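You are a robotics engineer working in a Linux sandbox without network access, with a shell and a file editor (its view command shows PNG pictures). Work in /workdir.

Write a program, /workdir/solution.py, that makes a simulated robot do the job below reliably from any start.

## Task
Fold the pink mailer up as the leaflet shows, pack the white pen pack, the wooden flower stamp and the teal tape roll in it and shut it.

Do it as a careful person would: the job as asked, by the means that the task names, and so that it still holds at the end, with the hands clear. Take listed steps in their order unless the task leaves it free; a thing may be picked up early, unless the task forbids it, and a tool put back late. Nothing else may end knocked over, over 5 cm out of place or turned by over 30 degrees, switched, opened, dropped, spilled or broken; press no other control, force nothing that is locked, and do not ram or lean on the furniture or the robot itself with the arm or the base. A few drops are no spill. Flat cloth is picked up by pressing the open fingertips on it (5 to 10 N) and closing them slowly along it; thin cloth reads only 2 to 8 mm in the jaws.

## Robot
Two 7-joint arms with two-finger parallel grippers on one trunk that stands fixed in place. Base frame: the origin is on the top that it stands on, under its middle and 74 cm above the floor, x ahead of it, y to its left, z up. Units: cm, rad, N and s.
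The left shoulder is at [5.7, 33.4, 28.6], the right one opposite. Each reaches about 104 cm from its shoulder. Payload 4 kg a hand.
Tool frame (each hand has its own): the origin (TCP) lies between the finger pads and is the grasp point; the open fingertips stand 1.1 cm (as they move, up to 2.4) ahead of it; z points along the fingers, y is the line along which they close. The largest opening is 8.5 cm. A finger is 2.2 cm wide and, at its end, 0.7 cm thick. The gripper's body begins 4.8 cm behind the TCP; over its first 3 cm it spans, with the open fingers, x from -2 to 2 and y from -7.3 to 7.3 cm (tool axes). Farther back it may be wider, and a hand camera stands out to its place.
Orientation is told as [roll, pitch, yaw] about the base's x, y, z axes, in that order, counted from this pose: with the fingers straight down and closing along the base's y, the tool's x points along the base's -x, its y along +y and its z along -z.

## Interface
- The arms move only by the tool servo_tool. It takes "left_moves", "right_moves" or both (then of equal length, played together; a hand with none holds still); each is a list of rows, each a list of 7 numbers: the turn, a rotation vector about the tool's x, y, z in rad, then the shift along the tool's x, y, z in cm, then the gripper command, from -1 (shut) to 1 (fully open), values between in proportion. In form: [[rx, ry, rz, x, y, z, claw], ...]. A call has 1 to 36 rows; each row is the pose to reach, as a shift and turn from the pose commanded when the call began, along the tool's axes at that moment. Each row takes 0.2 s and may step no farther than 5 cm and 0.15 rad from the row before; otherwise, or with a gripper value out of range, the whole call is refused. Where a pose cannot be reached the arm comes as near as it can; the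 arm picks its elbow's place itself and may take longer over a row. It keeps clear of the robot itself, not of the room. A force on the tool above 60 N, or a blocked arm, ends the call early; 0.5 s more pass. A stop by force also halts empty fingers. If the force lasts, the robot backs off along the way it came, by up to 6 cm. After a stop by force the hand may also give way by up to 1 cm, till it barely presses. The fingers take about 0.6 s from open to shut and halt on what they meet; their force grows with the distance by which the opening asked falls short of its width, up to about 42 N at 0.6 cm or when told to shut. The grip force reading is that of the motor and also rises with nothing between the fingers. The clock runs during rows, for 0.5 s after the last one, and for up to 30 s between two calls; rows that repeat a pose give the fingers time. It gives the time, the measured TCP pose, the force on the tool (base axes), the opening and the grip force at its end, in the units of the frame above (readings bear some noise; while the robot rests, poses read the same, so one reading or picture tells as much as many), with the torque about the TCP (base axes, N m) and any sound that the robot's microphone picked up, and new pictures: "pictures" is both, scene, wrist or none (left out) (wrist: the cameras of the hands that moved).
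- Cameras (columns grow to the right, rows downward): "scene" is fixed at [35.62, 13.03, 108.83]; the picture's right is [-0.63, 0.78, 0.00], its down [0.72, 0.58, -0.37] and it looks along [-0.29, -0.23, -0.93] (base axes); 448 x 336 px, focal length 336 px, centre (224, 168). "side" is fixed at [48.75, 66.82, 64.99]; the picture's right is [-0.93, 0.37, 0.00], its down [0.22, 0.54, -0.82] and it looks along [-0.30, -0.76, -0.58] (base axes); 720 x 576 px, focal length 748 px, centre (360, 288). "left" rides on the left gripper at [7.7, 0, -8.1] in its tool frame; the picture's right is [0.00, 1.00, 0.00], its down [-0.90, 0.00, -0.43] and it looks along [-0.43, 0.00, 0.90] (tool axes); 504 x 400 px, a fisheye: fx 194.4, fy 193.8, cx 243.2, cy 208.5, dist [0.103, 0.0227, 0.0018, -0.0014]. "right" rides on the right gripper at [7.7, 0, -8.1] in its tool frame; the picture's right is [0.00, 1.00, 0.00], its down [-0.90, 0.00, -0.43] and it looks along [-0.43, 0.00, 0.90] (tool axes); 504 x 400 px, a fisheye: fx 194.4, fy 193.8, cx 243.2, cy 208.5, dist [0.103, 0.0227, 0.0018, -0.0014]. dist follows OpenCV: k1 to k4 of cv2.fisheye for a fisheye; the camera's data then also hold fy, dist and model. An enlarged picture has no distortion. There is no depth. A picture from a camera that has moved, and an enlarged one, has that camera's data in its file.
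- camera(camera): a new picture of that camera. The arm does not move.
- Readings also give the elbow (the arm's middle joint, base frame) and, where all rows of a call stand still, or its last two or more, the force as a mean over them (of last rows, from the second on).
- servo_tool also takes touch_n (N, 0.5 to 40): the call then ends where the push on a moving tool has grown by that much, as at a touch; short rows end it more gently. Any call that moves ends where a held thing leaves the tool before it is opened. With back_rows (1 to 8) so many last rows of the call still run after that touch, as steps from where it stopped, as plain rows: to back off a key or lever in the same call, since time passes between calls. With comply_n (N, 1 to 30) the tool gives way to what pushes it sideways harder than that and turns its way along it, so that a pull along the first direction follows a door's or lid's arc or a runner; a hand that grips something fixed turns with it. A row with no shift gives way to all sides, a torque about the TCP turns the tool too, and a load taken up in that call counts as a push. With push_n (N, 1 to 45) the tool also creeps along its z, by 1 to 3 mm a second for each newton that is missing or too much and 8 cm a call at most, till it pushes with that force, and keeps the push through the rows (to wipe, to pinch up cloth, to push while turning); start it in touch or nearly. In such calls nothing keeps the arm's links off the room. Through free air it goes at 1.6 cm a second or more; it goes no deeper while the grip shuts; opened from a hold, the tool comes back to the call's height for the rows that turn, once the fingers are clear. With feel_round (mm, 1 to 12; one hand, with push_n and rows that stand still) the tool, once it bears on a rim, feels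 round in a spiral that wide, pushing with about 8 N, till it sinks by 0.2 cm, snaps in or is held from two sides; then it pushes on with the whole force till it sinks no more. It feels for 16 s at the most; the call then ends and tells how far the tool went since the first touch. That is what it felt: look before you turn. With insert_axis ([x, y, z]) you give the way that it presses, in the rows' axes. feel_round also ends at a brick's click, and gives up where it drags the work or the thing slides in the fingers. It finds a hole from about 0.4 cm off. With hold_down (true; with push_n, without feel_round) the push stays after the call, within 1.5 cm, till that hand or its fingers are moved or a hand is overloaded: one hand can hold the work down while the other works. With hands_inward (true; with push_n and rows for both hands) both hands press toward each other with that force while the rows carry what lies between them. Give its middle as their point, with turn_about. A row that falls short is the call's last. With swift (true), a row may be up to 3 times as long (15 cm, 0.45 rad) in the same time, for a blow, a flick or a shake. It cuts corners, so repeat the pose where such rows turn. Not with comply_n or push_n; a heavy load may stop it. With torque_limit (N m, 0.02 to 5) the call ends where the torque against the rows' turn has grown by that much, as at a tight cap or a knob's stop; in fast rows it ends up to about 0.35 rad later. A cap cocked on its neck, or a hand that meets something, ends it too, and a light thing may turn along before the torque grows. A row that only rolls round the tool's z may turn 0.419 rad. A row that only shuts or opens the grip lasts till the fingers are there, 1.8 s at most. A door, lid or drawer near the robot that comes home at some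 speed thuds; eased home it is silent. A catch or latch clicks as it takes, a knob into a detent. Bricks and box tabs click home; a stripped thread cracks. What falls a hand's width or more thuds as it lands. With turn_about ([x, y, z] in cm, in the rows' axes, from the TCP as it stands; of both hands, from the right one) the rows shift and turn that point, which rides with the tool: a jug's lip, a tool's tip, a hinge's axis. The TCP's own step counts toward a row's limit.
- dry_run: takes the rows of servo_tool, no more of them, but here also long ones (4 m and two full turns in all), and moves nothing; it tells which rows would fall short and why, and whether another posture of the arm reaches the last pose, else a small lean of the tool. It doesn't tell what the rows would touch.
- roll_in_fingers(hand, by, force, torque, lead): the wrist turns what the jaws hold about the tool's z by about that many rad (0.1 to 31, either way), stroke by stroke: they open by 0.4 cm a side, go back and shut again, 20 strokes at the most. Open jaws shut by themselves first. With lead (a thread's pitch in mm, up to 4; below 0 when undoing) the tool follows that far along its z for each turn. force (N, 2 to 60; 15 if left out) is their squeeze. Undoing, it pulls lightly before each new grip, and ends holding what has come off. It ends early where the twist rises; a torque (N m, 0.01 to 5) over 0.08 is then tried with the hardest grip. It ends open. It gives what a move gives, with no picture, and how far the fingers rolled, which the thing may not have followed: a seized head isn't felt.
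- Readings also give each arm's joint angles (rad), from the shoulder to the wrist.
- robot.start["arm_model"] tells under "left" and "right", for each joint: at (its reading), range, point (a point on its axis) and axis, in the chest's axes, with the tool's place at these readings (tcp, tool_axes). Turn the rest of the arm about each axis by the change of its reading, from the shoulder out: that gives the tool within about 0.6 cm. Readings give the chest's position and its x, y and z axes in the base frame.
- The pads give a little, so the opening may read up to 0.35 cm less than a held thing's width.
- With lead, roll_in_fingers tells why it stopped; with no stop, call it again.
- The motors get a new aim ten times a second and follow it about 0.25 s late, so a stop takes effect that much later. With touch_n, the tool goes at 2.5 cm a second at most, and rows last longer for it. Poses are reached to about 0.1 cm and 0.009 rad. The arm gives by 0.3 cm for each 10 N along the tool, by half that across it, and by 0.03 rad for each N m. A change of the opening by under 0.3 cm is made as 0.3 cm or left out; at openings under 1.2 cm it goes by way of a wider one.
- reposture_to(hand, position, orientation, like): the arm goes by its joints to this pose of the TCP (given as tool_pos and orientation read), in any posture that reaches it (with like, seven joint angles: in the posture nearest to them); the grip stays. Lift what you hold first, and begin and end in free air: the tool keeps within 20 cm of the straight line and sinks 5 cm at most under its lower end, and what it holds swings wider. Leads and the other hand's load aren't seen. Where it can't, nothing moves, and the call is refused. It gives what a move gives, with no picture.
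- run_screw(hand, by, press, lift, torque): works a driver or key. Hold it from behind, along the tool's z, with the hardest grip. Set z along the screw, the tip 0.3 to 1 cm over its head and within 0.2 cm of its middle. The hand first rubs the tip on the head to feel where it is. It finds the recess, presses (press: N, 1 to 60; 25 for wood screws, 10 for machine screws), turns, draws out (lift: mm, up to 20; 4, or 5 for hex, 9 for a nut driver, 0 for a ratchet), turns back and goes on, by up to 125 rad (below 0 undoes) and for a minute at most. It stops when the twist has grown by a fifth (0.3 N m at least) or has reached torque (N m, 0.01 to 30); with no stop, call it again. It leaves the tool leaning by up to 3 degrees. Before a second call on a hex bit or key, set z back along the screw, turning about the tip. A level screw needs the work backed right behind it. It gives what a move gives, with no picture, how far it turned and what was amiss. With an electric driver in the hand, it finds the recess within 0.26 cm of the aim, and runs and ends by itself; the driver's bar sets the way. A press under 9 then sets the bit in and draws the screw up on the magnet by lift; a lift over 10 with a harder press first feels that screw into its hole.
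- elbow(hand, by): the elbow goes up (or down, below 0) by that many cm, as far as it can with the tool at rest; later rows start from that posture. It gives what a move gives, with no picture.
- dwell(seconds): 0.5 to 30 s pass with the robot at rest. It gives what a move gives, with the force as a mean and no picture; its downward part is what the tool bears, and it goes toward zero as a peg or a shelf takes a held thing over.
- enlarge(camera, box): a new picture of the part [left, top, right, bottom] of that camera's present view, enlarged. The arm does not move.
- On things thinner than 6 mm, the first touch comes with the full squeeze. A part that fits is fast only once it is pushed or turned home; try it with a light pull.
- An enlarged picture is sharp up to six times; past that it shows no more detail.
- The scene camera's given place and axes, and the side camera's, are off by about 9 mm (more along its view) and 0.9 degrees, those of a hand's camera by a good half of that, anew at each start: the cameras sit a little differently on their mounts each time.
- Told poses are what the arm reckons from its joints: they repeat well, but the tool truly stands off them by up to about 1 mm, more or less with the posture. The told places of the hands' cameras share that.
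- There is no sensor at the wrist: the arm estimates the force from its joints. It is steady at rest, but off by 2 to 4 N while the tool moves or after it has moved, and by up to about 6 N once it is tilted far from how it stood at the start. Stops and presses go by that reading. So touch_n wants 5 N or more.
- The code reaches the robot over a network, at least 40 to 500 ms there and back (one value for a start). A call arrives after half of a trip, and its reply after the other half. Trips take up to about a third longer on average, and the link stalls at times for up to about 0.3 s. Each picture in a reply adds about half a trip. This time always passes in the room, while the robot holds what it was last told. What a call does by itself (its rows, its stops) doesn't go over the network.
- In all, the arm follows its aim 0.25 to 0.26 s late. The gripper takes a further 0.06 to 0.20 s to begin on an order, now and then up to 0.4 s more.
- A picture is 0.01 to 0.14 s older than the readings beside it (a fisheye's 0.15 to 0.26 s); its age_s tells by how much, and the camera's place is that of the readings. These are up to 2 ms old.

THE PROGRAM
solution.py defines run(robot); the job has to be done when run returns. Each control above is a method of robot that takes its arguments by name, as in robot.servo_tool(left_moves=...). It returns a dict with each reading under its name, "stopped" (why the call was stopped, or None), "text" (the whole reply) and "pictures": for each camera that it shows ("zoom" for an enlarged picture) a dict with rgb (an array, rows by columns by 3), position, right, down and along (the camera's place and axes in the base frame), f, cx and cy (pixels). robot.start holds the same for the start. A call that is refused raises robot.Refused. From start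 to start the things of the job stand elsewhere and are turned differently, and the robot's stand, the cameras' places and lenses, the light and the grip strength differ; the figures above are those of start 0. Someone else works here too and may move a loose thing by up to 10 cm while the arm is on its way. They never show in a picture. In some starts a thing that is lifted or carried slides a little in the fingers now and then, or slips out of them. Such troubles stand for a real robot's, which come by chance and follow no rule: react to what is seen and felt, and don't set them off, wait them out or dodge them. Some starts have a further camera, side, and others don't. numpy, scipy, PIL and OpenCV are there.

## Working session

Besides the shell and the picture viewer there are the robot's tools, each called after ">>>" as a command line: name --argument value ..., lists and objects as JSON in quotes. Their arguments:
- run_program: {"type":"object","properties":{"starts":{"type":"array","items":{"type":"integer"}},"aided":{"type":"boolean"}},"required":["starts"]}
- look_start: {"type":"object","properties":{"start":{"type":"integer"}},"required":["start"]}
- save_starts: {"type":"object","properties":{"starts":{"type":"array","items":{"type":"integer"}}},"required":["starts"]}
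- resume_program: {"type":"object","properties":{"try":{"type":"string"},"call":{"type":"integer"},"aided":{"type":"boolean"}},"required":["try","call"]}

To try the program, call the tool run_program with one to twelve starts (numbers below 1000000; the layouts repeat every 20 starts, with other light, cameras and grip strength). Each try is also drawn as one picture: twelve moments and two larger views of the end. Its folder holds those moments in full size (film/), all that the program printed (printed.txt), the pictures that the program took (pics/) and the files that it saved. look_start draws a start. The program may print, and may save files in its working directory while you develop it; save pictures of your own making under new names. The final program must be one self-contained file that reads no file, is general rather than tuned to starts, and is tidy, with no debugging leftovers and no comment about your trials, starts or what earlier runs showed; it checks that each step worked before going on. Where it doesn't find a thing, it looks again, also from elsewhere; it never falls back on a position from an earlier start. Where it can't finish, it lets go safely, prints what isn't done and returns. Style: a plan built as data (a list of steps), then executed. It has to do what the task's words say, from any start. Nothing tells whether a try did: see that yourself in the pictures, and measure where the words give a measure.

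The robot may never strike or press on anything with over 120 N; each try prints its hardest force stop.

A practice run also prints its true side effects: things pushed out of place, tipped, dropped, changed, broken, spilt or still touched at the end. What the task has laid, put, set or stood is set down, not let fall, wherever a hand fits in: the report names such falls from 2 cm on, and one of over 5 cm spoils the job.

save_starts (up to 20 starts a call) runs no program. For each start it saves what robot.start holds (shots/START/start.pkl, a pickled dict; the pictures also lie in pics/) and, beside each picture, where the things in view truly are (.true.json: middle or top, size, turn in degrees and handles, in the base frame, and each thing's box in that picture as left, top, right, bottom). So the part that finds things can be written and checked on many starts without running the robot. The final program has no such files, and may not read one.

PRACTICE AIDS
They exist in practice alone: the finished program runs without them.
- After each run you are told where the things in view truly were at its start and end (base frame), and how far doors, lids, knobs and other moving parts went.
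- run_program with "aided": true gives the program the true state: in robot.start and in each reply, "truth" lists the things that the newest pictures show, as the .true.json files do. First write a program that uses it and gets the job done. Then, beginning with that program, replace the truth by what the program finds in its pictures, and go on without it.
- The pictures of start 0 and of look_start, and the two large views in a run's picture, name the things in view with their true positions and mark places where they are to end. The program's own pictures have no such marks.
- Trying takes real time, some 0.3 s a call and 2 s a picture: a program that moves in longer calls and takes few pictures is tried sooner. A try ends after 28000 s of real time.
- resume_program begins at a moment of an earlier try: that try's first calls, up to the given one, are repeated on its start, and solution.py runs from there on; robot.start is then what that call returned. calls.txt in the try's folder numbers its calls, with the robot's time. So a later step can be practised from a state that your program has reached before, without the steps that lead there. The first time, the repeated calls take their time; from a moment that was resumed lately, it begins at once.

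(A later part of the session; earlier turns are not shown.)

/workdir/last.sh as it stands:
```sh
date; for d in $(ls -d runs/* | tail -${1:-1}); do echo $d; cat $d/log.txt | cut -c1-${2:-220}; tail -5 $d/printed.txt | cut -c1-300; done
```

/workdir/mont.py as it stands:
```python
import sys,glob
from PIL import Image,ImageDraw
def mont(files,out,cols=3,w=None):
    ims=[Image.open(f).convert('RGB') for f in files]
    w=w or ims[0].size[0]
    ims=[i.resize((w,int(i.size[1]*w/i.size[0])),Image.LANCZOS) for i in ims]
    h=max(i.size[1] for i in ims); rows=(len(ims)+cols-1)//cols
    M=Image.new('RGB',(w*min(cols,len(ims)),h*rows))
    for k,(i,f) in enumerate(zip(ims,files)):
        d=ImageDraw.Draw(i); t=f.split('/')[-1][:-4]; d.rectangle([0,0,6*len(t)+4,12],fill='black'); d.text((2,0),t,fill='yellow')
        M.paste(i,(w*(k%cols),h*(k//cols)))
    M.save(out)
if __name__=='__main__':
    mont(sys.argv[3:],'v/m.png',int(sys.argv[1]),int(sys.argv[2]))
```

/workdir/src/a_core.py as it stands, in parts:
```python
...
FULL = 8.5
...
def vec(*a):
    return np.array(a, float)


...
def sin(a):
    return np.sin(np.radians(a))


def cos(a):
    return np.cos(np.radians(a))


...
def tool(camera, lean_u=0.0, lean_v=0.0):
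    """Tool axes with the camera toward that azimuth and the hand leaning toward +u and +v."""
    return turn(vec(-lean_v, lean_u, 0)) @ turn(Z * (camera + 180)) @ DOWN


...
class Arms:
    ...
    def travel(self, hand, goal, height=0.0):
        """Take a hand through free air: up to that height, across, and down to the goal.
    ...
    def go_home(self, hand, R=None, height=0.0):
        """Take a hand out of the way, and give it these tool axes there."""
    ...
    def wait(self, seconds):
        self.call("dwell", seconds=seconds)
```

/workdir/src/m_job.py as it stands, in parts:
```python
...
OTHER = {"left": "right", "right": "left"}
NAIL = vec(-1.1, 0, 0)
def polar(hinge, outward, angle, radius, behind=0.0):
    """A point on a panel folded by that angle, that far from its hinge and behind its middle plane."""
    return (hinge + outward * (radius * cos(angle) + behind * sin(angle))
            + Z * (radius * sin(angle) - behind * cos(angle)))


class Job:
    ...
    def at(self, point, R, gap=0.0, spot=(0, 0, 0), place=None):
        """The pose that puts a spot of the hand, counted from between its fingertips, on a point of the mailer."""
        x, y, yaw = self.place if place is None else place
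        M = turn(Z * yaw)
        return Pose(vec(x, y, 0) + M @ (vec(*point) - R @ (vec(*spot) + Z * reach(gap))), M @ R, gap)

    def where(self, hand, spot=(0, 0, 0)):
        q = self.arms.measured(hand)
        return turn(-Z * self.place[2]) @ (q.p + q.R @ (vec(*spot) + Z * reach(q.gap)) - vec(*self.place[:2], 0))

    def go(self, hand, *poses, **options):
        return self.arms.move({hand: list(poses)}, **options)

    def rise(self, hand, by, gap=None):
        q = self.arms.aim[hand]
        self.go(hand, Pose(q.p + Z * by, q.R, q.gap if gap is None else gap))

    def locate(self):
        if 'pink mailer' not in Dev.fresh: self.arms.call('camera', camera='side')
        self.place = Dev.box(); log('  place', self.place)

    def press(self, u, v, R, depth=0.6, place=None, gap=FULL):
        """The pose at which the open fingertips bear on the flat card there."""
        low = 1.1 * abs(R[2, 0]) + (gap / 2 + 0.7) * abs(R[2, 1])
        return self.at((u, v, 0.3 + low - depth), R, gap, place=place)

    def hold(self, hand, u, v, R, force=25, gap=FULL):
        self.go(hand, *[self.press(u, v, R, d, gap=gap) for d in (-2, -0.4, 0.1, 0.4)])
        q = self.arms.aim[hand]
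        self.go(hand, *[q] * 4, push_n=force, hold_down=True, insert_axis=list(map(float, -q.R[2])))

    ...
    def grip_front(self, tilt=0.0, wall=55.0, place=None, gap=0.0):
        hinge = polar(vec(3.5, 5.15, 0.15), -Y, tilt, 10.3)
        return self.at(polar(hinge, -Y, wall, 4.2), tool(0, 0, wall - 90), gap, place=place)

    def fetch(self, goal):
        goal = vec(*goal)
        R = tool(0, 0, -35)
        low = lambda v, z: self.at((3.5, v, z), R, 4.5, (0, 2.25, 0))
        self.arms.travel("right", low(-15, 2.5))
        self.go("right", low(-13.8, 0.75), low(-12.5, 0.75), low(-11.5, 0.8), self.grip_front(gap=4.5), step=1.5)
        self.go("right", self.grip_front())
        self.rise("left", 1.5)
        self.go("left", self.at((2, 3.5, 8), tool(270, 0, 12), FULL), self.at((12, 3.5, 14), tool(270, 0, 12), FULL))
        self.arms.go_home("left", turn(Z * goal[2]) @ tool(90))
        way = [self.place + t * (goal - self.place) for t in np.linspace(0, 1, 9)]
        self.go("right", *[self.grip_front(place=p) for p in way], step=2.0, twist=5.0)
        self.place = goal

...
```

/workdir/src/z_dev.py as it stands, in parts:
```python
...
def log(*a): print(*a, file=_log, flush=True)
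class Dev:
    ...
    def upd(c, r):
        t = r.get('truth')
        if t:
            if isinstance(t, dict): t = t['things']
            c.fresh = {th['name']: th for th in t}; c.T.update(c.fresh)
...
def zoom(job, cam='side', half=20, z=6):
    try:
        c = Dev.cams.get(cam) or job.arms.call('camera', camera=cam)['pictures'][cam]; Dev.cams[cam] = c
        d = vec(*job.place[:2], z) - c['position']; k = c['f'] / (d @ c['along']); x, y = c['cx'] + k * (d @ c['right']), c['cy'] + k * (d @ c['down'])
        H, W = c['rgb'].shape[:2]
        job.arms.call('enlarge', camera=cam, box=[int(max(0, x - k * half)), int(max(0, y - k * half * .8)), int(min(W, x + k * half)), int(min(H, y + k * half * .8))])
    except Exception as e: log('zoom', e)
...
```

```bash
cd /workdir && sh last.sh 1 170
```

```text
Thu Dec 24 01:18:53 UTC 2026
runs/019_start7
  place [ 22.4  -19.7   72.28]
#1 2s R(-5.2,-24.3,18.9|8.5) F(3,1,2) d(0.0,0.0,0|0) 
#2 11s rep right 0.07 
#3 12s L(33.1,0.5,20.9|8.5) F(-1,0,-0) d(0.0,0.0,0|0) 
#4 23s rep left 0.02 
#7 30s L(-1.6,-0.0,0.5|8.5) F(1,2,8) d(0.0,0.0,0|0) 
#8 31s L(-1.7,-0.0,0.4|8.5) F(7,5,32) d(0.0,0.0,0|0) 
  place [ 22.4  -19.7   72.28]
#9 33s R(3.0,-13.9,-0.0|0.0) F(3,0,1) d(0.0,0.0,0|0) 
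#10 35s R(3.0,-13.4,0.0|0.0) F(-1,-10,1) d(0.0,0.0,0|0) 
#11 36s R(3.0,-13.4,0.1|0.0) F(-0,-14,0) d(-0.0,0.1,0|0) 
#12 39s R(3.1,-11.0,5.5|0.0) F(-2,-9,5) d(-0.0,0.1,0|0) fw=48
#13 40s R(3.0,-14.4,5.9|0.0) F(-0,1,0) d(-0.0,0.1,1|0) fw=20
#15 48s rep right 0.02 
#17 52s R(3.5,-7.6,3.6|4.5) F(2,1,-1) d(-0.0,0.1,0|0) fw=36
#18 54s R(3.5,-7.6,3.6|0.3) F(1,4,2) d(-0.0,0.1,0|0) fw=54
#19 55s L(-1.7,-0.0,0.4|8.5) F(-1,1,7) d(-0.0,0.1,0|0) 
#20 57s L(12.2,3.6,12.2|8.5) F(-0,1,2) d(-0.0,0.1,0|0) 
#21 59s L(33.4,0.4,19.1|8.5) F(-1,1,-1) d(-0.0,0.1,0|0) 
#22 69s rep left 0.02 
#23 72s R(7.9,-6.8,3.6|0.3) F(-0,5,4) d(2.9,-0.1,13|0) 
#25 76s L(3.0,10.0,0.2|8.5) F(1,1,10) d(0.0,0.0,0|0) 
#26 78s L(3.0,10.0,0.2|8.5) F(4,2,20) d(0.0,0.0,0|0) 
#27 82s R(3.4,1.9,14.3|0.3) F(-3,-1,3) d(-0.1,4.1,0|79) bw=78 fw=-6
#30 86s L(2.9,10.0,0.2|8.5) F(4,2,20) R(3.4,1.9,14.4|0.3) F(-2,-0,1) d(-0.1,4.2,0|79) bw=79 fw=-7
#31 89s L(1.0,23.9,21.2|0.0) F(-1,-0,1) d(-0.0,5.9,0|60) bw=56 fw=10 l=3
#32 92s R(3.4,-7.6,3.7|0.3) F(3,2,5) d(0.0,0.0,0|0) bw=16 fw=53 l=-2
#33 94s R(3.4,-7.5,3.6|4.5) F(4,4,3) d(-0.2,0.7,-0|11) bw=26 fw=23
#35 96s R(3.5,-11.1,8.5|4.5) F(3,3,-1) d(-0.2,0.7,-0|11) 
  place [ 22.8  -17.1   84.91]
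#37 103s rep right 0.06 
#39 107s R(-1.0,-3.6,0.7|8.5) F(1,3,12) d(-0.1,-0.1,0|0) bw=16 l-
#40 109s R(-1.0,-3.6,0.6|8.5) F(1,4,24) d(-0.1,-0.1,0|0) 
  place [ 22.9  -17.2   84.91]
#41 111s L(1.0,26.7,8.8|0.0) F(-1,1,1) d(0.0,0.0,0|0) l=-2
#42 113s L(1.0,9.7,18.8|0.0) F(0,2,1) d(0.0,0.0,0|0) 
#44 116s L(1.0,5.1,12.8|0.0) F(0,2,1) d(0.0,0.0,0|0) 
#45 118s L(1.1,5.2,4.7|0.0) F(0,1,1) d(0.0,0.0,0|0) llw=-4
#47 120s L(1.0,2.3,3.5|0.0) F(-1,2,0) d(0.0,0.0,0|0) llw-
#48 122s L(1.0,1.6,2.8|0.0) F(-1,3,2) d(0.0,0.0,0|0) 
#49 123s L(1.0,1.2,2.3|0.0) F(-1,3,2) d(0.0,0.0,0|0) 
#50 124s L(1.0,0.9,1.8|0.0) F(0,2,2) d(0.0,0.0,0|0) 
#52 132s L(1.0,0.9,1.8|0.0) F(0,2,2) R(-0.9,-3.5,0.6|8.5) F(1,4,24) d(0.0,0.0,0|0) 
#53 134s L(0.9,8.4,4.8|0.0) F(-1,2,1) d(0.0,0.0,0|0) llw=-4
#54 137s L(1.0,21.9,25.2|0.0) F(-0,1,0) d(0.0,0.0,0|0) llw- l-
#55 138s R(-0.9,-3.5,1.9|8.5) F(3,0,-2) d(0.0,0.0,0|6) bw=21
  place [ 22.9  -17.2   84.91]
#59 155s rep left 0.05 
#61 160s L(5.0,2.6,0.4|8.5) F(1,0,8) d(0.0,0.0,0|0) bw=15 l=-2
#62 161s L(4.9,2.6,0.3|8.5) F(4,2,24) d(0.0,0.0,0|0) 
  place [ 22.9  -17.2   84.91]
#63 163s R(-4.0,-10.2,3.3|0.0) F(3,1,0) d(0.0,0.0,0|0) fw=48
#64 165s R(-4.0,-2.5,3.6|0.0) F(3,-1,2) d(0.0,0.0,0|0) fw=133
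#65 166s R(-4.0,-2.0,3.2|0.0) F(1,-4,9) d(0.0,0.0,0|0) fw=140 lfe=-9 rfe=-9
#66 167s R(-4.0,-1.7,2.8|0.0) F(-2,-9,14) d(0.0,0.0,0|0) fw=145 lfe=-20 rfe=-20
#67 168s R(-4.0,-1.4,2.4|0.0) F(-1,-8,18) d(0.0,0.0,0|0) fw=149 lfe=-33 rfe=-33
#69 176s L(4.8,2.6,0.3|8.5) F(3,2,24) R(-4.0,-1.3,2.3|0.0) F(-1,-5,16) d(0.0,0.0,0|0) fw=152 lfe=-45 rfe=-46
#70 178s R(-4.1,-11.5,6.2|0.0) F(2,3,2) d(0.0,0.0,0|0) fw=90 lfe=-23 rfe=-23
#71 179s L(5.0,2.6,0.4|8.5) F(-1,-1,5) d(0.0,0.0,0|0) 
real 495.02173376083374
```

```bash
cd /workdir && ls runs/019_start7/pics/*zoom.png | tr '\n' ' '; python3 mont.py 2 700 $(ls runs/019_start7/pics/*zoom.png | sed -n '1p;2p;3p') runs/019_start7/film/08*
```

```text
runs/019_start7/pics/040_zoom.png runs/019_start7/pics/046_zoom.png runs/019_start7/pics/058_zoom.png runs/019_start7/pics/062_zoom.png runs/019_start7/pics/068_zoom.png runs/019_start7/pics/074_zoom.png runs/019_start7/pics/089_zoom.png runs/019_start7/pics/094_zoom.png 
```

View /workdir/v/m.png

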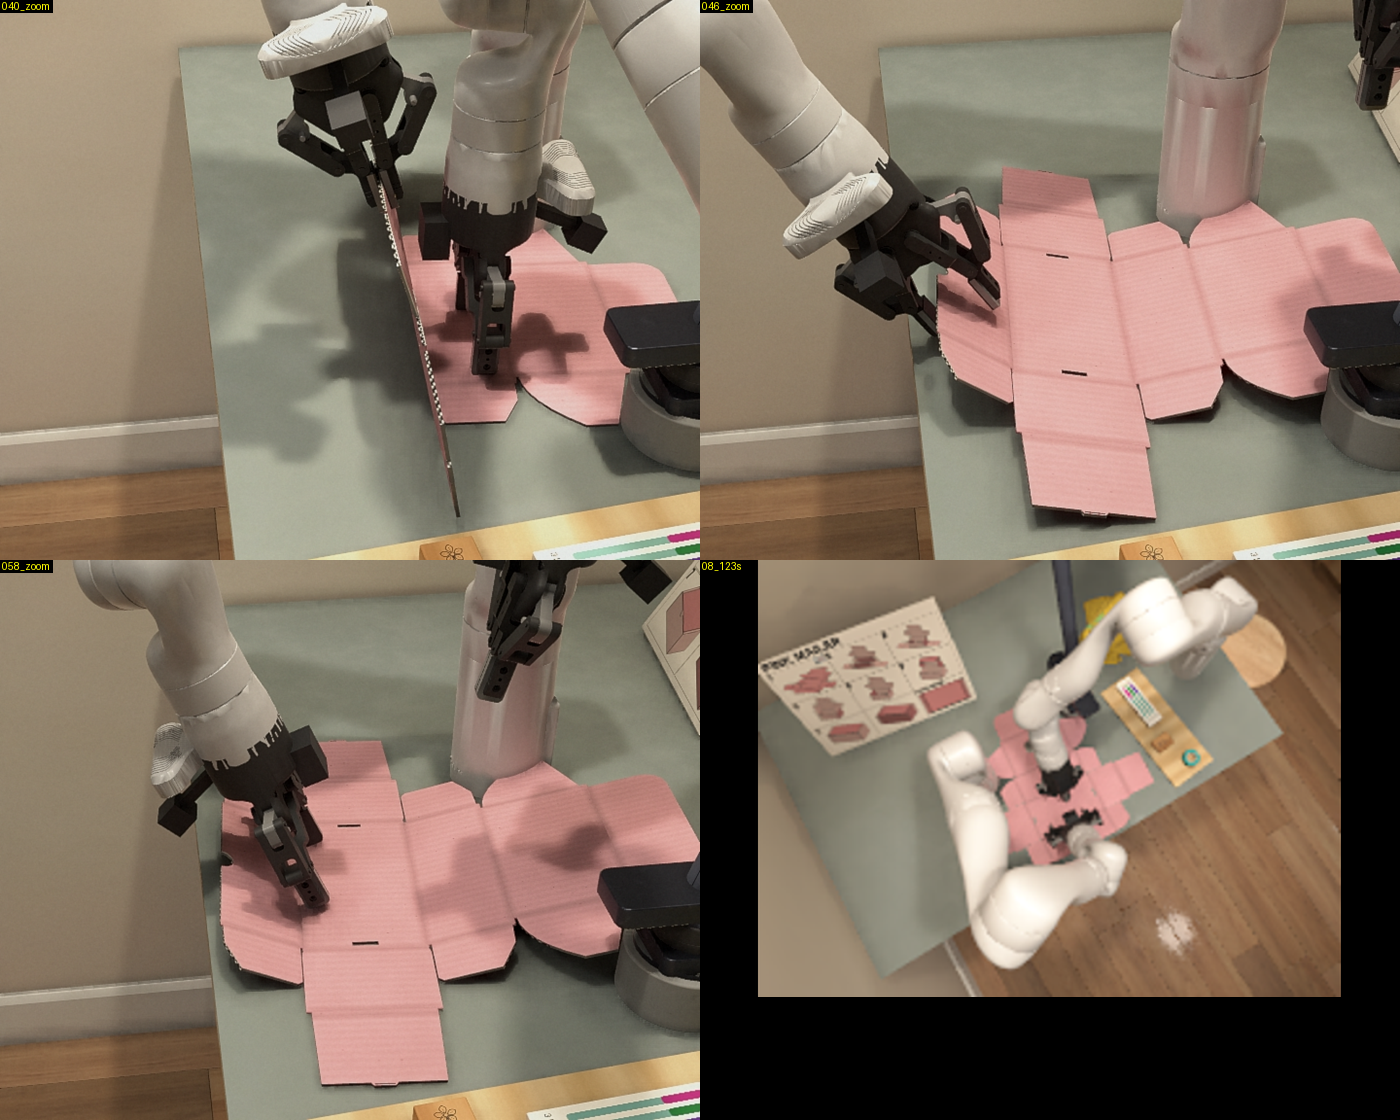

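```bash
cd /workdir && python3 - <<'E'
s=open('src/m_job.py').read()
a=s.index("    def fetch(")
s=s[:a]+'''    def take_front(self):
        R = tool(0, 0, -35)
        low = lambda v, z: self.at((3.5, v, z), R, 4.5, (0, 2.25, 0))
        self.arms.travel("right", low(-15, 2.5))
        self.go("right", low(-13.8, 0.75), low(-12.5, 0.75), low(-11.5, 0.8), self.grip_front(gap=4.5), step=1.5)
        self.go("right", self.grip_front())
        self.go("left", *[self.at(p, tool(270, 0, 12), FULL) for p in ((-1.5, 0, 1.5), (2, 3.5, 8), (12, 3.5, 14))])
        self.arms.go_home("left", tool(165))

    def slide(self, hand, goal, grip):
        goal = vec(*goal)
        way = [self.place + t * (goal - self.place) for t in np.linspace(0, 1, 9)]
        self.go(hand, *[grip(place=p) for p in way], step=2.0, twist=5.0)
        self.place = goal

    def crease_back(self):
        R = tool(90)
        self.slide("right", (31, -19, 75), self.grip_front)
        self.arms.travel("left", self.at((10, 8, 14), R, FULL))
        self.hold("left", 3, 10, R, 20)
        self.go("right", *[self.grip_front(t, 55 + t / 4) for t in range(5, 86, 5)])
        self.arms.wait(2)
        self.go("left", self.at((3, 10, 2), R, FULL), self.at((3, 14, 22), R), self.at((-2, 28, 22), R))
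        self.go("right", *[self.grip_front(t, 55 + t / 4) for t in (*range(70, 0, -10), 3, 0)])
        self.slide("right", (24, -19, 68), self.grip_front)
        self.go("right", self.grip_front(gap=4.5))
        q = self.arms.aim["right"]
        self.go("right", q._replace(p=q.p - 6 * q.R[:, 2]))
        self.locate()

    def back_wall(self):
        R, Rh = tool(90), tool(270, 0, -25)
        self.arms.travel("right", self.press(1, -3.6, Rh, -5), 10)
        self.hold("right", 1, -3.6, Rh)
        self.locate()
        on = lambda a, r, lean=0, u=0: self.at(polar(vec(u, 5.15, 0.15), Y, a, r, 0.15), tool(90, 0, lean), 0, NAIL)
        self.go("left", on(50, 27, 0, -4), on(30, 25.5, 0, -4), on(30, 22, 0, -4))
        self.go("left", on(42, 22.5, 0, -4), on(55, 22, 0, -4), on(65, 21, 5, -3), on(80, 20, 15, -2))
        zoom(self, half=30)
        self.go("left", on(90, 18, 20, -1), on(95, 14, 25), step=2)
        self.go("left", on(97, 10, 30), on(100, 6.0, 30), step=1.5)
        self.go("left", on(115, 6.0, 30), on(130, 6.0, 30))
        self.go("left", on(140, 6.0, 30), on(146, 6.0, 30), on(150, 6.0, 30), on(153, 6.0, 30))
        zoom(self)
        self.arms.wait(6)
        self.go("left", on(130, 6.0, 30), on(100, 6.0, 35), on(70, 7, 45))
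        self.go("left", on(45, 16, 35, -3), on(50, 24, 10, -4), on(60, 30, 0, -2))
        self.rise("right", 3)
        zoom(self)
        self.locate()

    def front_wall(self):
        hinge, R, Rh = vec(-4, -5.15, 0.15), tool(270, 0, -30), tool(270, 0, -8)
        on = lambda a, r: self.at(polar(hinge, -Y, a, r, 0.15), R, 0, NAIL)
        self.arms.travel("right", on(20, 9.5), 10)
        self.arms.travel("left", self.at((4, -1, 8), Rh, FULL), 30)
        self.hold("left", 4, 2.6, Rh)
        self.locate()
        self.go("right", on(10, 8.4), on(12, 7), on(20, 6.5), on(35, 6.2), *[on(a, 6) for a in (50, 70, 90, 110, 130, 140, 146, 150, 153)])
        self.arms.wait(7)
        self.go("right", *[on(a, 6) for a in (130, 110, 90, 70)], on(55, 9))
        self.go("left", self.at((4, 2.6, 1.5), Rh, FULL), self.at((4, -1, 12), Rh, FULL))

    def pin_floor(self, s):
        hand, R = OTHER[WORKER[s]], tool(270, 0, -24)
        self.arms.go_home(WORKER[s])
        self.arms.travel(hand, self.at((-8 * s, -1.5, 9), R, FULL), 12)
        self.hold(hand, -8 * s, 2.2, R)
        self.locate()

    def ear(self, s, side, top=135):
        """side: -1 for the front wall's ear, 1 for the back wall's."""
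        hand, R = WORKER[s], tool(270, 48 * s, 0)

        def on(a, w, z=1.7):
            along, ahead = vec(s * cos(a), -side * sin(a), 0), vec(-s * sin(a), -side * cos(a), 0)
            return self.at(vec(9 * s, 5.15 * side, z) + w * along - ahead * (0.15 + 1.1 * abs(cos(a))), R, 0, (0, 0.75 * s, 0))

        self.arms.travel(hand, self.at((17 * s, 0, 3), R), 0 if abs(self.where(hand)[2]) < 5 else 14)
        self.go(hand, on(-22, 7), on(-33, 4.3))
        arc = [(-15, 4.1), (5, 3.9), (25, 3.7), (45, 3.4), (70, 3.2), (90, 3.2), (105, 3.6), (120, 4.1), (top, 4.5)]
        self.go(hand, *[on(*p) for p in arc[:4]])
        self.go(hand, *[on(*p) for p in arc[4:]])
        zoom(self)
        self.arms.wait(4)
        self.go(hand, *[on(*p) for p in arc[:3:-1]], self.at((14 * s, 2 * side, 2), R))


WORKER = {1: "left", -1: "right"}
'''
open('src/m_job.py','w').write(s)
E
cat > src/zz_run.py <<'E'
def run(robot):
    Dev.upd(robot.start); t0 = _time.time()
    j = Job(robot); Dev.job = j; Dev.n = N0
    try:
        j.locate()
        main(j)
    except Exception as e: log(repr(e), [(f.name, f.lineno) for f in _tb.extract_tb(e.__traceback__)][1:4])
    log('real', _time.time() - t0)
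E
cat > build.sh <<'E'
cat src/a_core.py $(ls src/[b-y]_*.py) src/z_dev.py src/zz_run.py main.py > solution.py && python3 -c "import ast;ast.parse(open('solution.py').read())"
E
cat > main.py <<'E'
N0 = 22
def main(j):
    j.crease_back(); j.back_wall(); j.front_wall()
    j.pin_floor(1); j.ear(1, -1); j.ear(1, 1); zoom(j)
E
sh build.sh; sed -n 20,24p runs/019_start7/calls.txt | cut -c1-100
```

```text
20 56.7 s servo_tool
21 58.9 s servo_tool
22 68.8 s reposture_to
23 71.5 s servo_tool
24 73.7 s servo_tool
```

>>> resume_program --try "019_start7" --call 22 --aided true

```text
start 7: the program ran to its end; ended at 83 s after 5 calls; force stops 0; side effects: mailer front is still touched; mailer back is still touched; picture: runs/020_start7/film.png
truly, at the start (base frame, cm): pink mailer middle [22.4, -19.7, 0.2], turned 72.0 degrees; white pen pack middle [9.0, 14.7, 1.8], turned 95.0 degrees; pink mailer inside top [22.0, -19.5, 0.3], turned 72.0 degrees; wooden flower stamp middle [21.9, 14.0, 1.8], turned -175.0 degrees; teal tape roll middle [29.3, 18.2, 1.7], turned 95.0 degrees; pink mailer right inner wall middle [28.6, 0.2, 0.2], turned to 0.0 degrees (shut 90.0, open 0.0); pink mailer right wall top middle [27.5, -3.5, 0.2], turned to 0.0 degrees (shut 90.0, open 0.0); pink mailer front wall middle [30.7, -22.3, 0.2], turned to -0.0 degrees (shut 90.0, open 0.0); pink mailer right front ear middle [34.0, -11.5, 0.2], turned to -0.0 degrees (shut 90.0, open 0.0); pink mailer right outer wall middle [26.3, -7.3, 0.2], turned to -0.0 degrees (shut 90.0, open 0.0); pink mailer left front ear middle [27.2, -33.0, 0.2], turned to -0.0 degrees (shut 90.0, open 0.0); order board middle [17.0, 15.5, 0.5], turned 95.0 degrees; pink mailer right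 back ear middle [17.5, -6.3, 0.2], turned to 0.0 degrees (shut 90.0, open 0.0); pink mailer left outer wall middle [18.4, -32.1, 0.2], turned to -0.0 degrees (shut 90.0, open 0.0); pink mailer left wall top middle [17.2, -35.9, 0.2], turned to 0.0 degrees (shut 90.0, open 0.0)
truly, at the end (base frame, cm): pink mailer middle [27.0, -18.0, 5.2], turned 76.0 degrees; white pen pack middle [9.0, 14.7, 1.8], turned 95.0 degrees; pink mailer inside top [26.7, -17.9, 4.8], turned 76.0 degrees; wooden flower stamp middle [21.9, 14.0, 1.8], turned -175.0 degrees; teal tape roll middle [29.3, 18.2, 1.7], turned 95.0 degrees; pink mailer back wall middle [22.4, -16.8, 0.2], turned to 78.1 degrees (shut 90.0, open 0.0); pink mailer front wall middle [28.8, -18.4, 13.8], turned to -1.4 degrees (shut 90.0, open 0.0); pink mailer lid middle [14.0, -14.6, 0.2], turned to 0.5 degrees (shut 90.0, open 0.0); pink mailer right back ear middle [25.3, -5.9, 0.2], turned to 0.3 degrees (shut 90.0, open 0.0); pink mailer right front ear middle [31.6, -7.5, 13.6], turned to 0.0 degrees (shut 90.0, open 0.0); pink mailer right lid wing middle [16.8, -4.1, 0.2], turned to 0.3 degrees (shut 90.0, open 0.0); pink mailer right outer wall middle [30.1, -5.4, 5.2], turned to 1.0 degrees (shut 90.0, open 0.0); pink mailer left back ear middle [19.7, -27.7, 0.2], turned to 0.0 degrees (shut 90.0, open 0.0); pink mailer left front ear middle [26.0, -29.3, 13.7], turned to 0.0 degrees (shut 90.0, open 0.0); pink mailer right wall top middle [31.1, -1.5, 5.2], turned to 0.0 degrees (shut 90.0, open 0.0); pink mailer left lid wing middle [11.4, -25.2, 0.2], turned to 0.0 degrees (shut 90.0, open 0.0)
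truly, parts that move: pink mailer right inner wall turns from 90 (shut) to 0 (open) degrees: 0 at the start, 0 to 0 on the way, 0 at the end; pink mailer right wall top turns from 90 (shut) to 0 (open) degrees: 0 at the start, 0 to 0 on the way, 0 at the end; pink mailer front wall turns from 90 (shut) to 0 (open) degrees: -0 at the start, -1.4 to 54.4 on the way, -1.4 at the end; pink mailer right front ear turns from 90 (shut) to 0 (open) degrees: -0 at the start, -0 to -0 on the way, 0 at the end; pink mailer right outer wall turns from 90 (shut) to 0 (open) degrees: -0 at the start, -0 to 1 on the way, 1 at the end; pink mailer left front ear turns from 90 (shut) to 0 (open) degrees: -0 at the start, -0 to -0 on the way, 0 at the end; pink mailer right back ear turns from 90 (shut) to 0 (open) degrees: 0 at the start, 0 to 0.3 on the way, 0.3 at the end; pink mailer left outer wall turns from 90 (shut) to 0 (open) degrees: -0 at the start, -0 to -0 on the way, -0 at the end
```

```bash
cd /workdir && sh last.sh 1 170
```

```text
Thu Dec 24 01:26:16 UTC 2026
runs/020_start7
  place [ 22.4  -19.7   72.68]
#23 72s R(7.0,-15.3,3.6|0.3) F(1,7,3) d(3.2,-7.8,3|0) fw=54
#25 76s L(2.9,10.0,0.2|8.5) F(0,3,10) d(-0.0,0.1,1|0) 
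#26 78s L(2.9,10.0,0.2|8.5) F(2,4,20) d(-0.0,0.1,1|0) 
#27 82s R(3.4,2.2,14.4|0.3) F(-6,-0,4) d(-0.1,4.1,1|78) bw=78 fw- >> right hand out of reach, approached as far as the arm can: row 17 (row 17: the arm would meet the oth
Failed('out of reach') [('main', 451), ('crease_back', 291), ('go', 221)]
real 43.844799518585205
```

```bash
cd /workdir && ls && cat build.sh && cat main.py && wc -l src/*.py && cat src/a_core.py
```

```text
build.sh
e1.py
e2.py
last.sh
lib0.py
main.py
mkstarts.py
mont.py
pics
rect.py
runs
shots
solution.py
src
start0
t1.py
v
cat src/a_core.py $(ls src/[b-y]_*.py) src/z_dev.py src/zz_run.py main.py > solution.py && python3 -c "import ast;ast.parse(open('solution.py').read())"
N0 = 22
def main(j):
    j.crease_back(); j.back_wall(); j.front_wall()
    j.pin_floor(1); j.ear(1, -1); j.ear(1, 1); zoom(j)
  190 src/a_core.py
  169 src/m_job.py
    1 src/y_starts.py
   80 src/z_dev.py
    8 src/zz_run.py
  448 total
"""Fold the pink mailer, pack the pen pack, the stamp and the tape roll in it, and shut it.

Lengths are in cm and angles in degrees. The mailer's own frame has its origin on the table under
the middle of its floor, u along the floor's long side, v toward the lid and z up.
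"""
import re
from collections import namedtuple

import cv2
import numpy as np
from scipy import ndimage, optimize
from scipy.spatial.transform import Rotation

# ---------------------------------------------------------------- geometry

X, Y, Z = np.eye(3)
HANDS = ("left", "right")
DOWN = np.diag([-1.0, 1.0, -1.0])
FULL = 8.5
UPPER_ARM, FOREARM, WRIST = 42.1, 31.4, 31.0
MIRROR = {"left": -1, "right": 1}
SWIVEL = {"left": (-35, 55), "right": (0, 55)}
HOME = {"left": (32, 12, 22), "right": (44, -32, 20)}
BRISK = {"step": 8.0, "twist": 20.0, "swift": True}
Pose = namedtuple("Pose", "p R gap")


class Failed(Exception):
    """A step could not be done."""


def vec(*a):
    return np.array(a, float)


def unit(v):
    return np.asarray(v, float) / np.linalg.norm(v)


def sin(a):
    return np.sin(np.radians(a))


def cos(a):
    return np.cos(np.radians(a))


def wrap(a):
    return (a + 180) % 360 - 180


def azimuth(v):
    return np.degrees(np.arctan2(v[1], v[0]))


def turn(rotvec):
    """The rotation matrix of a rotation vector in degrees."""
    return cv2.Rodrigues(np.radians(np.asarray(rotvec, float)))[0]


def tool(camera, lean_u=0.0, lean_v=0.0):
    """Tool axes with the camera toward that azimuth and the hand leaning toward +u and +v."""
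    return turn(vec(-lean_v, lean_u, 0)) @ turn(Z * (camera + 180)) @ DOWN


def tool_angles(R):
    """The inverse of tool()."""
    up = -R[:, 2]
    lean = up[:2] * np.degrees(np.arccos(np.clip(up[2], -1, 1))) / max(np.hypot(*up[:2]), 1e-9)
    return vec(azimuth(turn(vec(lean[1], -lean[0], 0)) @ R[:, 0]), *lean)


def reach(gap):
    """How far the fingertips stand ahead of the TCP at this opening."""
    return float(np.interp(gap, [0, 2, 4, 6, 7.5, FULL], [2.4, 2.38, 2.2, 1.85, 1.45, 1.1]))


# ---------------------------------------------------------------- arms


class Arms:
    """Moves the hands through poses given in the base frame."""

    def __init__(self, robot):
        self.robot = robot
        self.last = robot.start
        self.aim = {hand: self.measured(hand) for hand in HANDS}
        chest = vec(*self.last["chest position"])
        self.shoulder = {"left": chest + vec(5.7, 33.4, 0), "right": chest + vec(5.7, -33.4, 0)}

    def call(self, name, **arguments):
        reply = getattr(self.robot, name)(**arguments)
        if "left_tool_pos" in reply:
            self.last = reply
        return reply

    def measured(self, hand):
        R = Rotation.from_euler("xyz", self.last[hand + "_orientation"]).as_matrix() @ DOWN
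        gap = float(np.clip(self.last[hand + "_gripper_width"], 0, FULL))
        return Pose(vec(*self.last[hand + "_tool_pos"]), R, gap)

    def force(self, hand):
        return vec(*self.last[hand + "_wrist_force"])

    def move(self, paths, step=4.0, twist=8.0, laden=False, **options):
        """Run each hand through its list of poses, in rows of at most that shift and turn.

        Returns why the move was cut short, or None.
        """
        rows = {hand: [] for hand in paths}
        now = dict(self.aim)
        for k in range(max(map(len, paths.values()))):
            goal = {hand: path[min(k, len(path) - 1)] for hand, path in paths.items()}
            spin = {h: Rotation.from_matrix(now[h].R.T @ goal[h].R).as_rotvec(degrees=True) for h in goal}
            need = max(max(np.linalg.norm(goal[h].p - now[h].p) / step, np.linalg.norm(spin[h]) / twist) for h in goal)
            for t in np.linspace(0, 1, max(int(np.ceil(need - 1e-6)), 1) + 1)[1:]:
                for h, g in goal.items():
                    rows[h].append(Pose(now[h].p + t * (g.p - now[h].p), now[h].R @ turn(t * spin[h]), g.gap))
            now.update(goal)
        first, total = 0, max(map(len, rows.values()))
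        while first < total:
            part = {hand: rows[hand][first:first + 36] for hand in rows}
            moves = {hand + "_moves": [self.row(self.aim[hand], pose) for pose in part[hand]] for hand in part}
            reply = self.call("servo_tool", **moves, **options)
            why = reply["stopped"] or ("out of reach" if "out of reach" in reply["text"] else None)
            for hand, poses in part.items():
                self.aim[hand] = poses[-1]
                if why or "push_n" in options:
                    self.aim[hand] = self.measured(hand)._replace(gap=poses[-1].gap)
            if why and not laden and "left the tool" in reply["text"]:
                done = first + int(re.search(r"row (\d+)", reply["text"]).group(1)) - 1
                return self.move({hand: rows[hand][done:] for hand in rows}, step, twist, **options)
            if why:
                return why
            first += 36
        return None

    @staticmethod
    def row(start, pose):
        spin = Rotation.from_matrix(start.R.T @ pose.R).as_rotvec()
        return [*map(float, spin), *map(float, start.R.T @ (pose.p - start.p)), 2 * pose.gap / FULL - 1]

    def swivel(self, hand):
        """How far the elbow is swung outward from its highest place."""
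        pose = self.aim[hand]
        n = unit(pose.p - WRIST * pose.R[:, 2] - self.shoulder[hand])
        up, elbow = unit(Z - n[2] * n), vec(*self.last[hand + "_elbow"]) - self.shoulder[hand]
        return MIRROR[hand] * azimuth((elbow @ up, elbow @ np.cross(n, up)))

    def posture(self, hand, pose, swivel):
        """The joint angles that reach the pose with the elbow swung outward by that much."""
        line = pose.p - WRIST * pose.R[:, 2] - self.shoulder[hand]
        d, n = np.linalg.norm(line), unit(line)
        up = turn(n * MIRROR[hand] * swivel) @ unit(Z - n[2] * n)
        along = np.clip((UPPER_ARM ** 2 + d ** 2 - FOREARM ** 2) / (2 * UPPER_ARM * d), -1, 1)
        upper = along * n + np.sqrt(1 - along ** 2) * up
        R, joints = np.eye(3), []
        for link in (upper, unit(line - UPPER_ARM * upper), pose.R[:, 2]):
            local = R.T @ link
            spin, bend = azimuth(local), np.degrees(np.arccos(np.clip(local[2], -1, 1)))
            joints += [-MIRROR[hand] * spin, bend]
            R = R @ turn(Z * spin) @ turn(Y * bend)
        return vec(-joints[0], *joints[1:], -MIRROR[hand] * azimuth(-R.T @ pose.R[:, 0]))

    def travel(self, hand, goal, height=0.0):
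        """Take a hand through free air: up to that height, across, and down to the goal.

        A turn of the wrist that would swing the elbow too far is made by the joints, at the hand's home.
        """
        start, end = (q._replace(p=vec(*q.p[:2], max(q.p[2], height))) for q in (self.aim[hand], goal))
        low, high = SWIVEL[hand]
        roll = self.posture(hand, end, 0)[6] - self.posture(hand, start, 0)[6]
        if abs(roll) > 120 or abs(roll) > 35 and not low < self.swivel(hand) + 0.42 * roll < high:
            self.go_home(hand, goal.R, height)
            start = self.aim[hand]._replace(p=vec(*HOME[hand][:2], max(HOME[hand][2], height)))
        return self.move({hand: [start, end, goal]}, **BRISK)

    def go_home(self, hand, R=None, height=0.0):
        """Take a hand out of the way, and give it these tool axes there."""
        now = self.aim[hand]
        home = now._replace(p=vec(*HOME[hand][:2], max(HOME[hand][2], height)))
        self.move({hand: [now._replace(p=vec(*now.p[:2], max(now.p[2], height))), home]}, **BRISK)
        if R is not None:
            self.aim[hand] = home._replace(R=R)
            joints = self.posture(hand, self.aim[hand], np.mean(SWIVEL[hand]))
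            self.call("reposture_to", hand=hand, position=home.p.tolist(), like=np.radians(joints).tolist(),
                      orientation=Rotation.from_matrix(R @ DOWN).as_euler("xyz").tolist())

    def wait(self, seconds):
        self.call("dwell", seconds=seconds)
```

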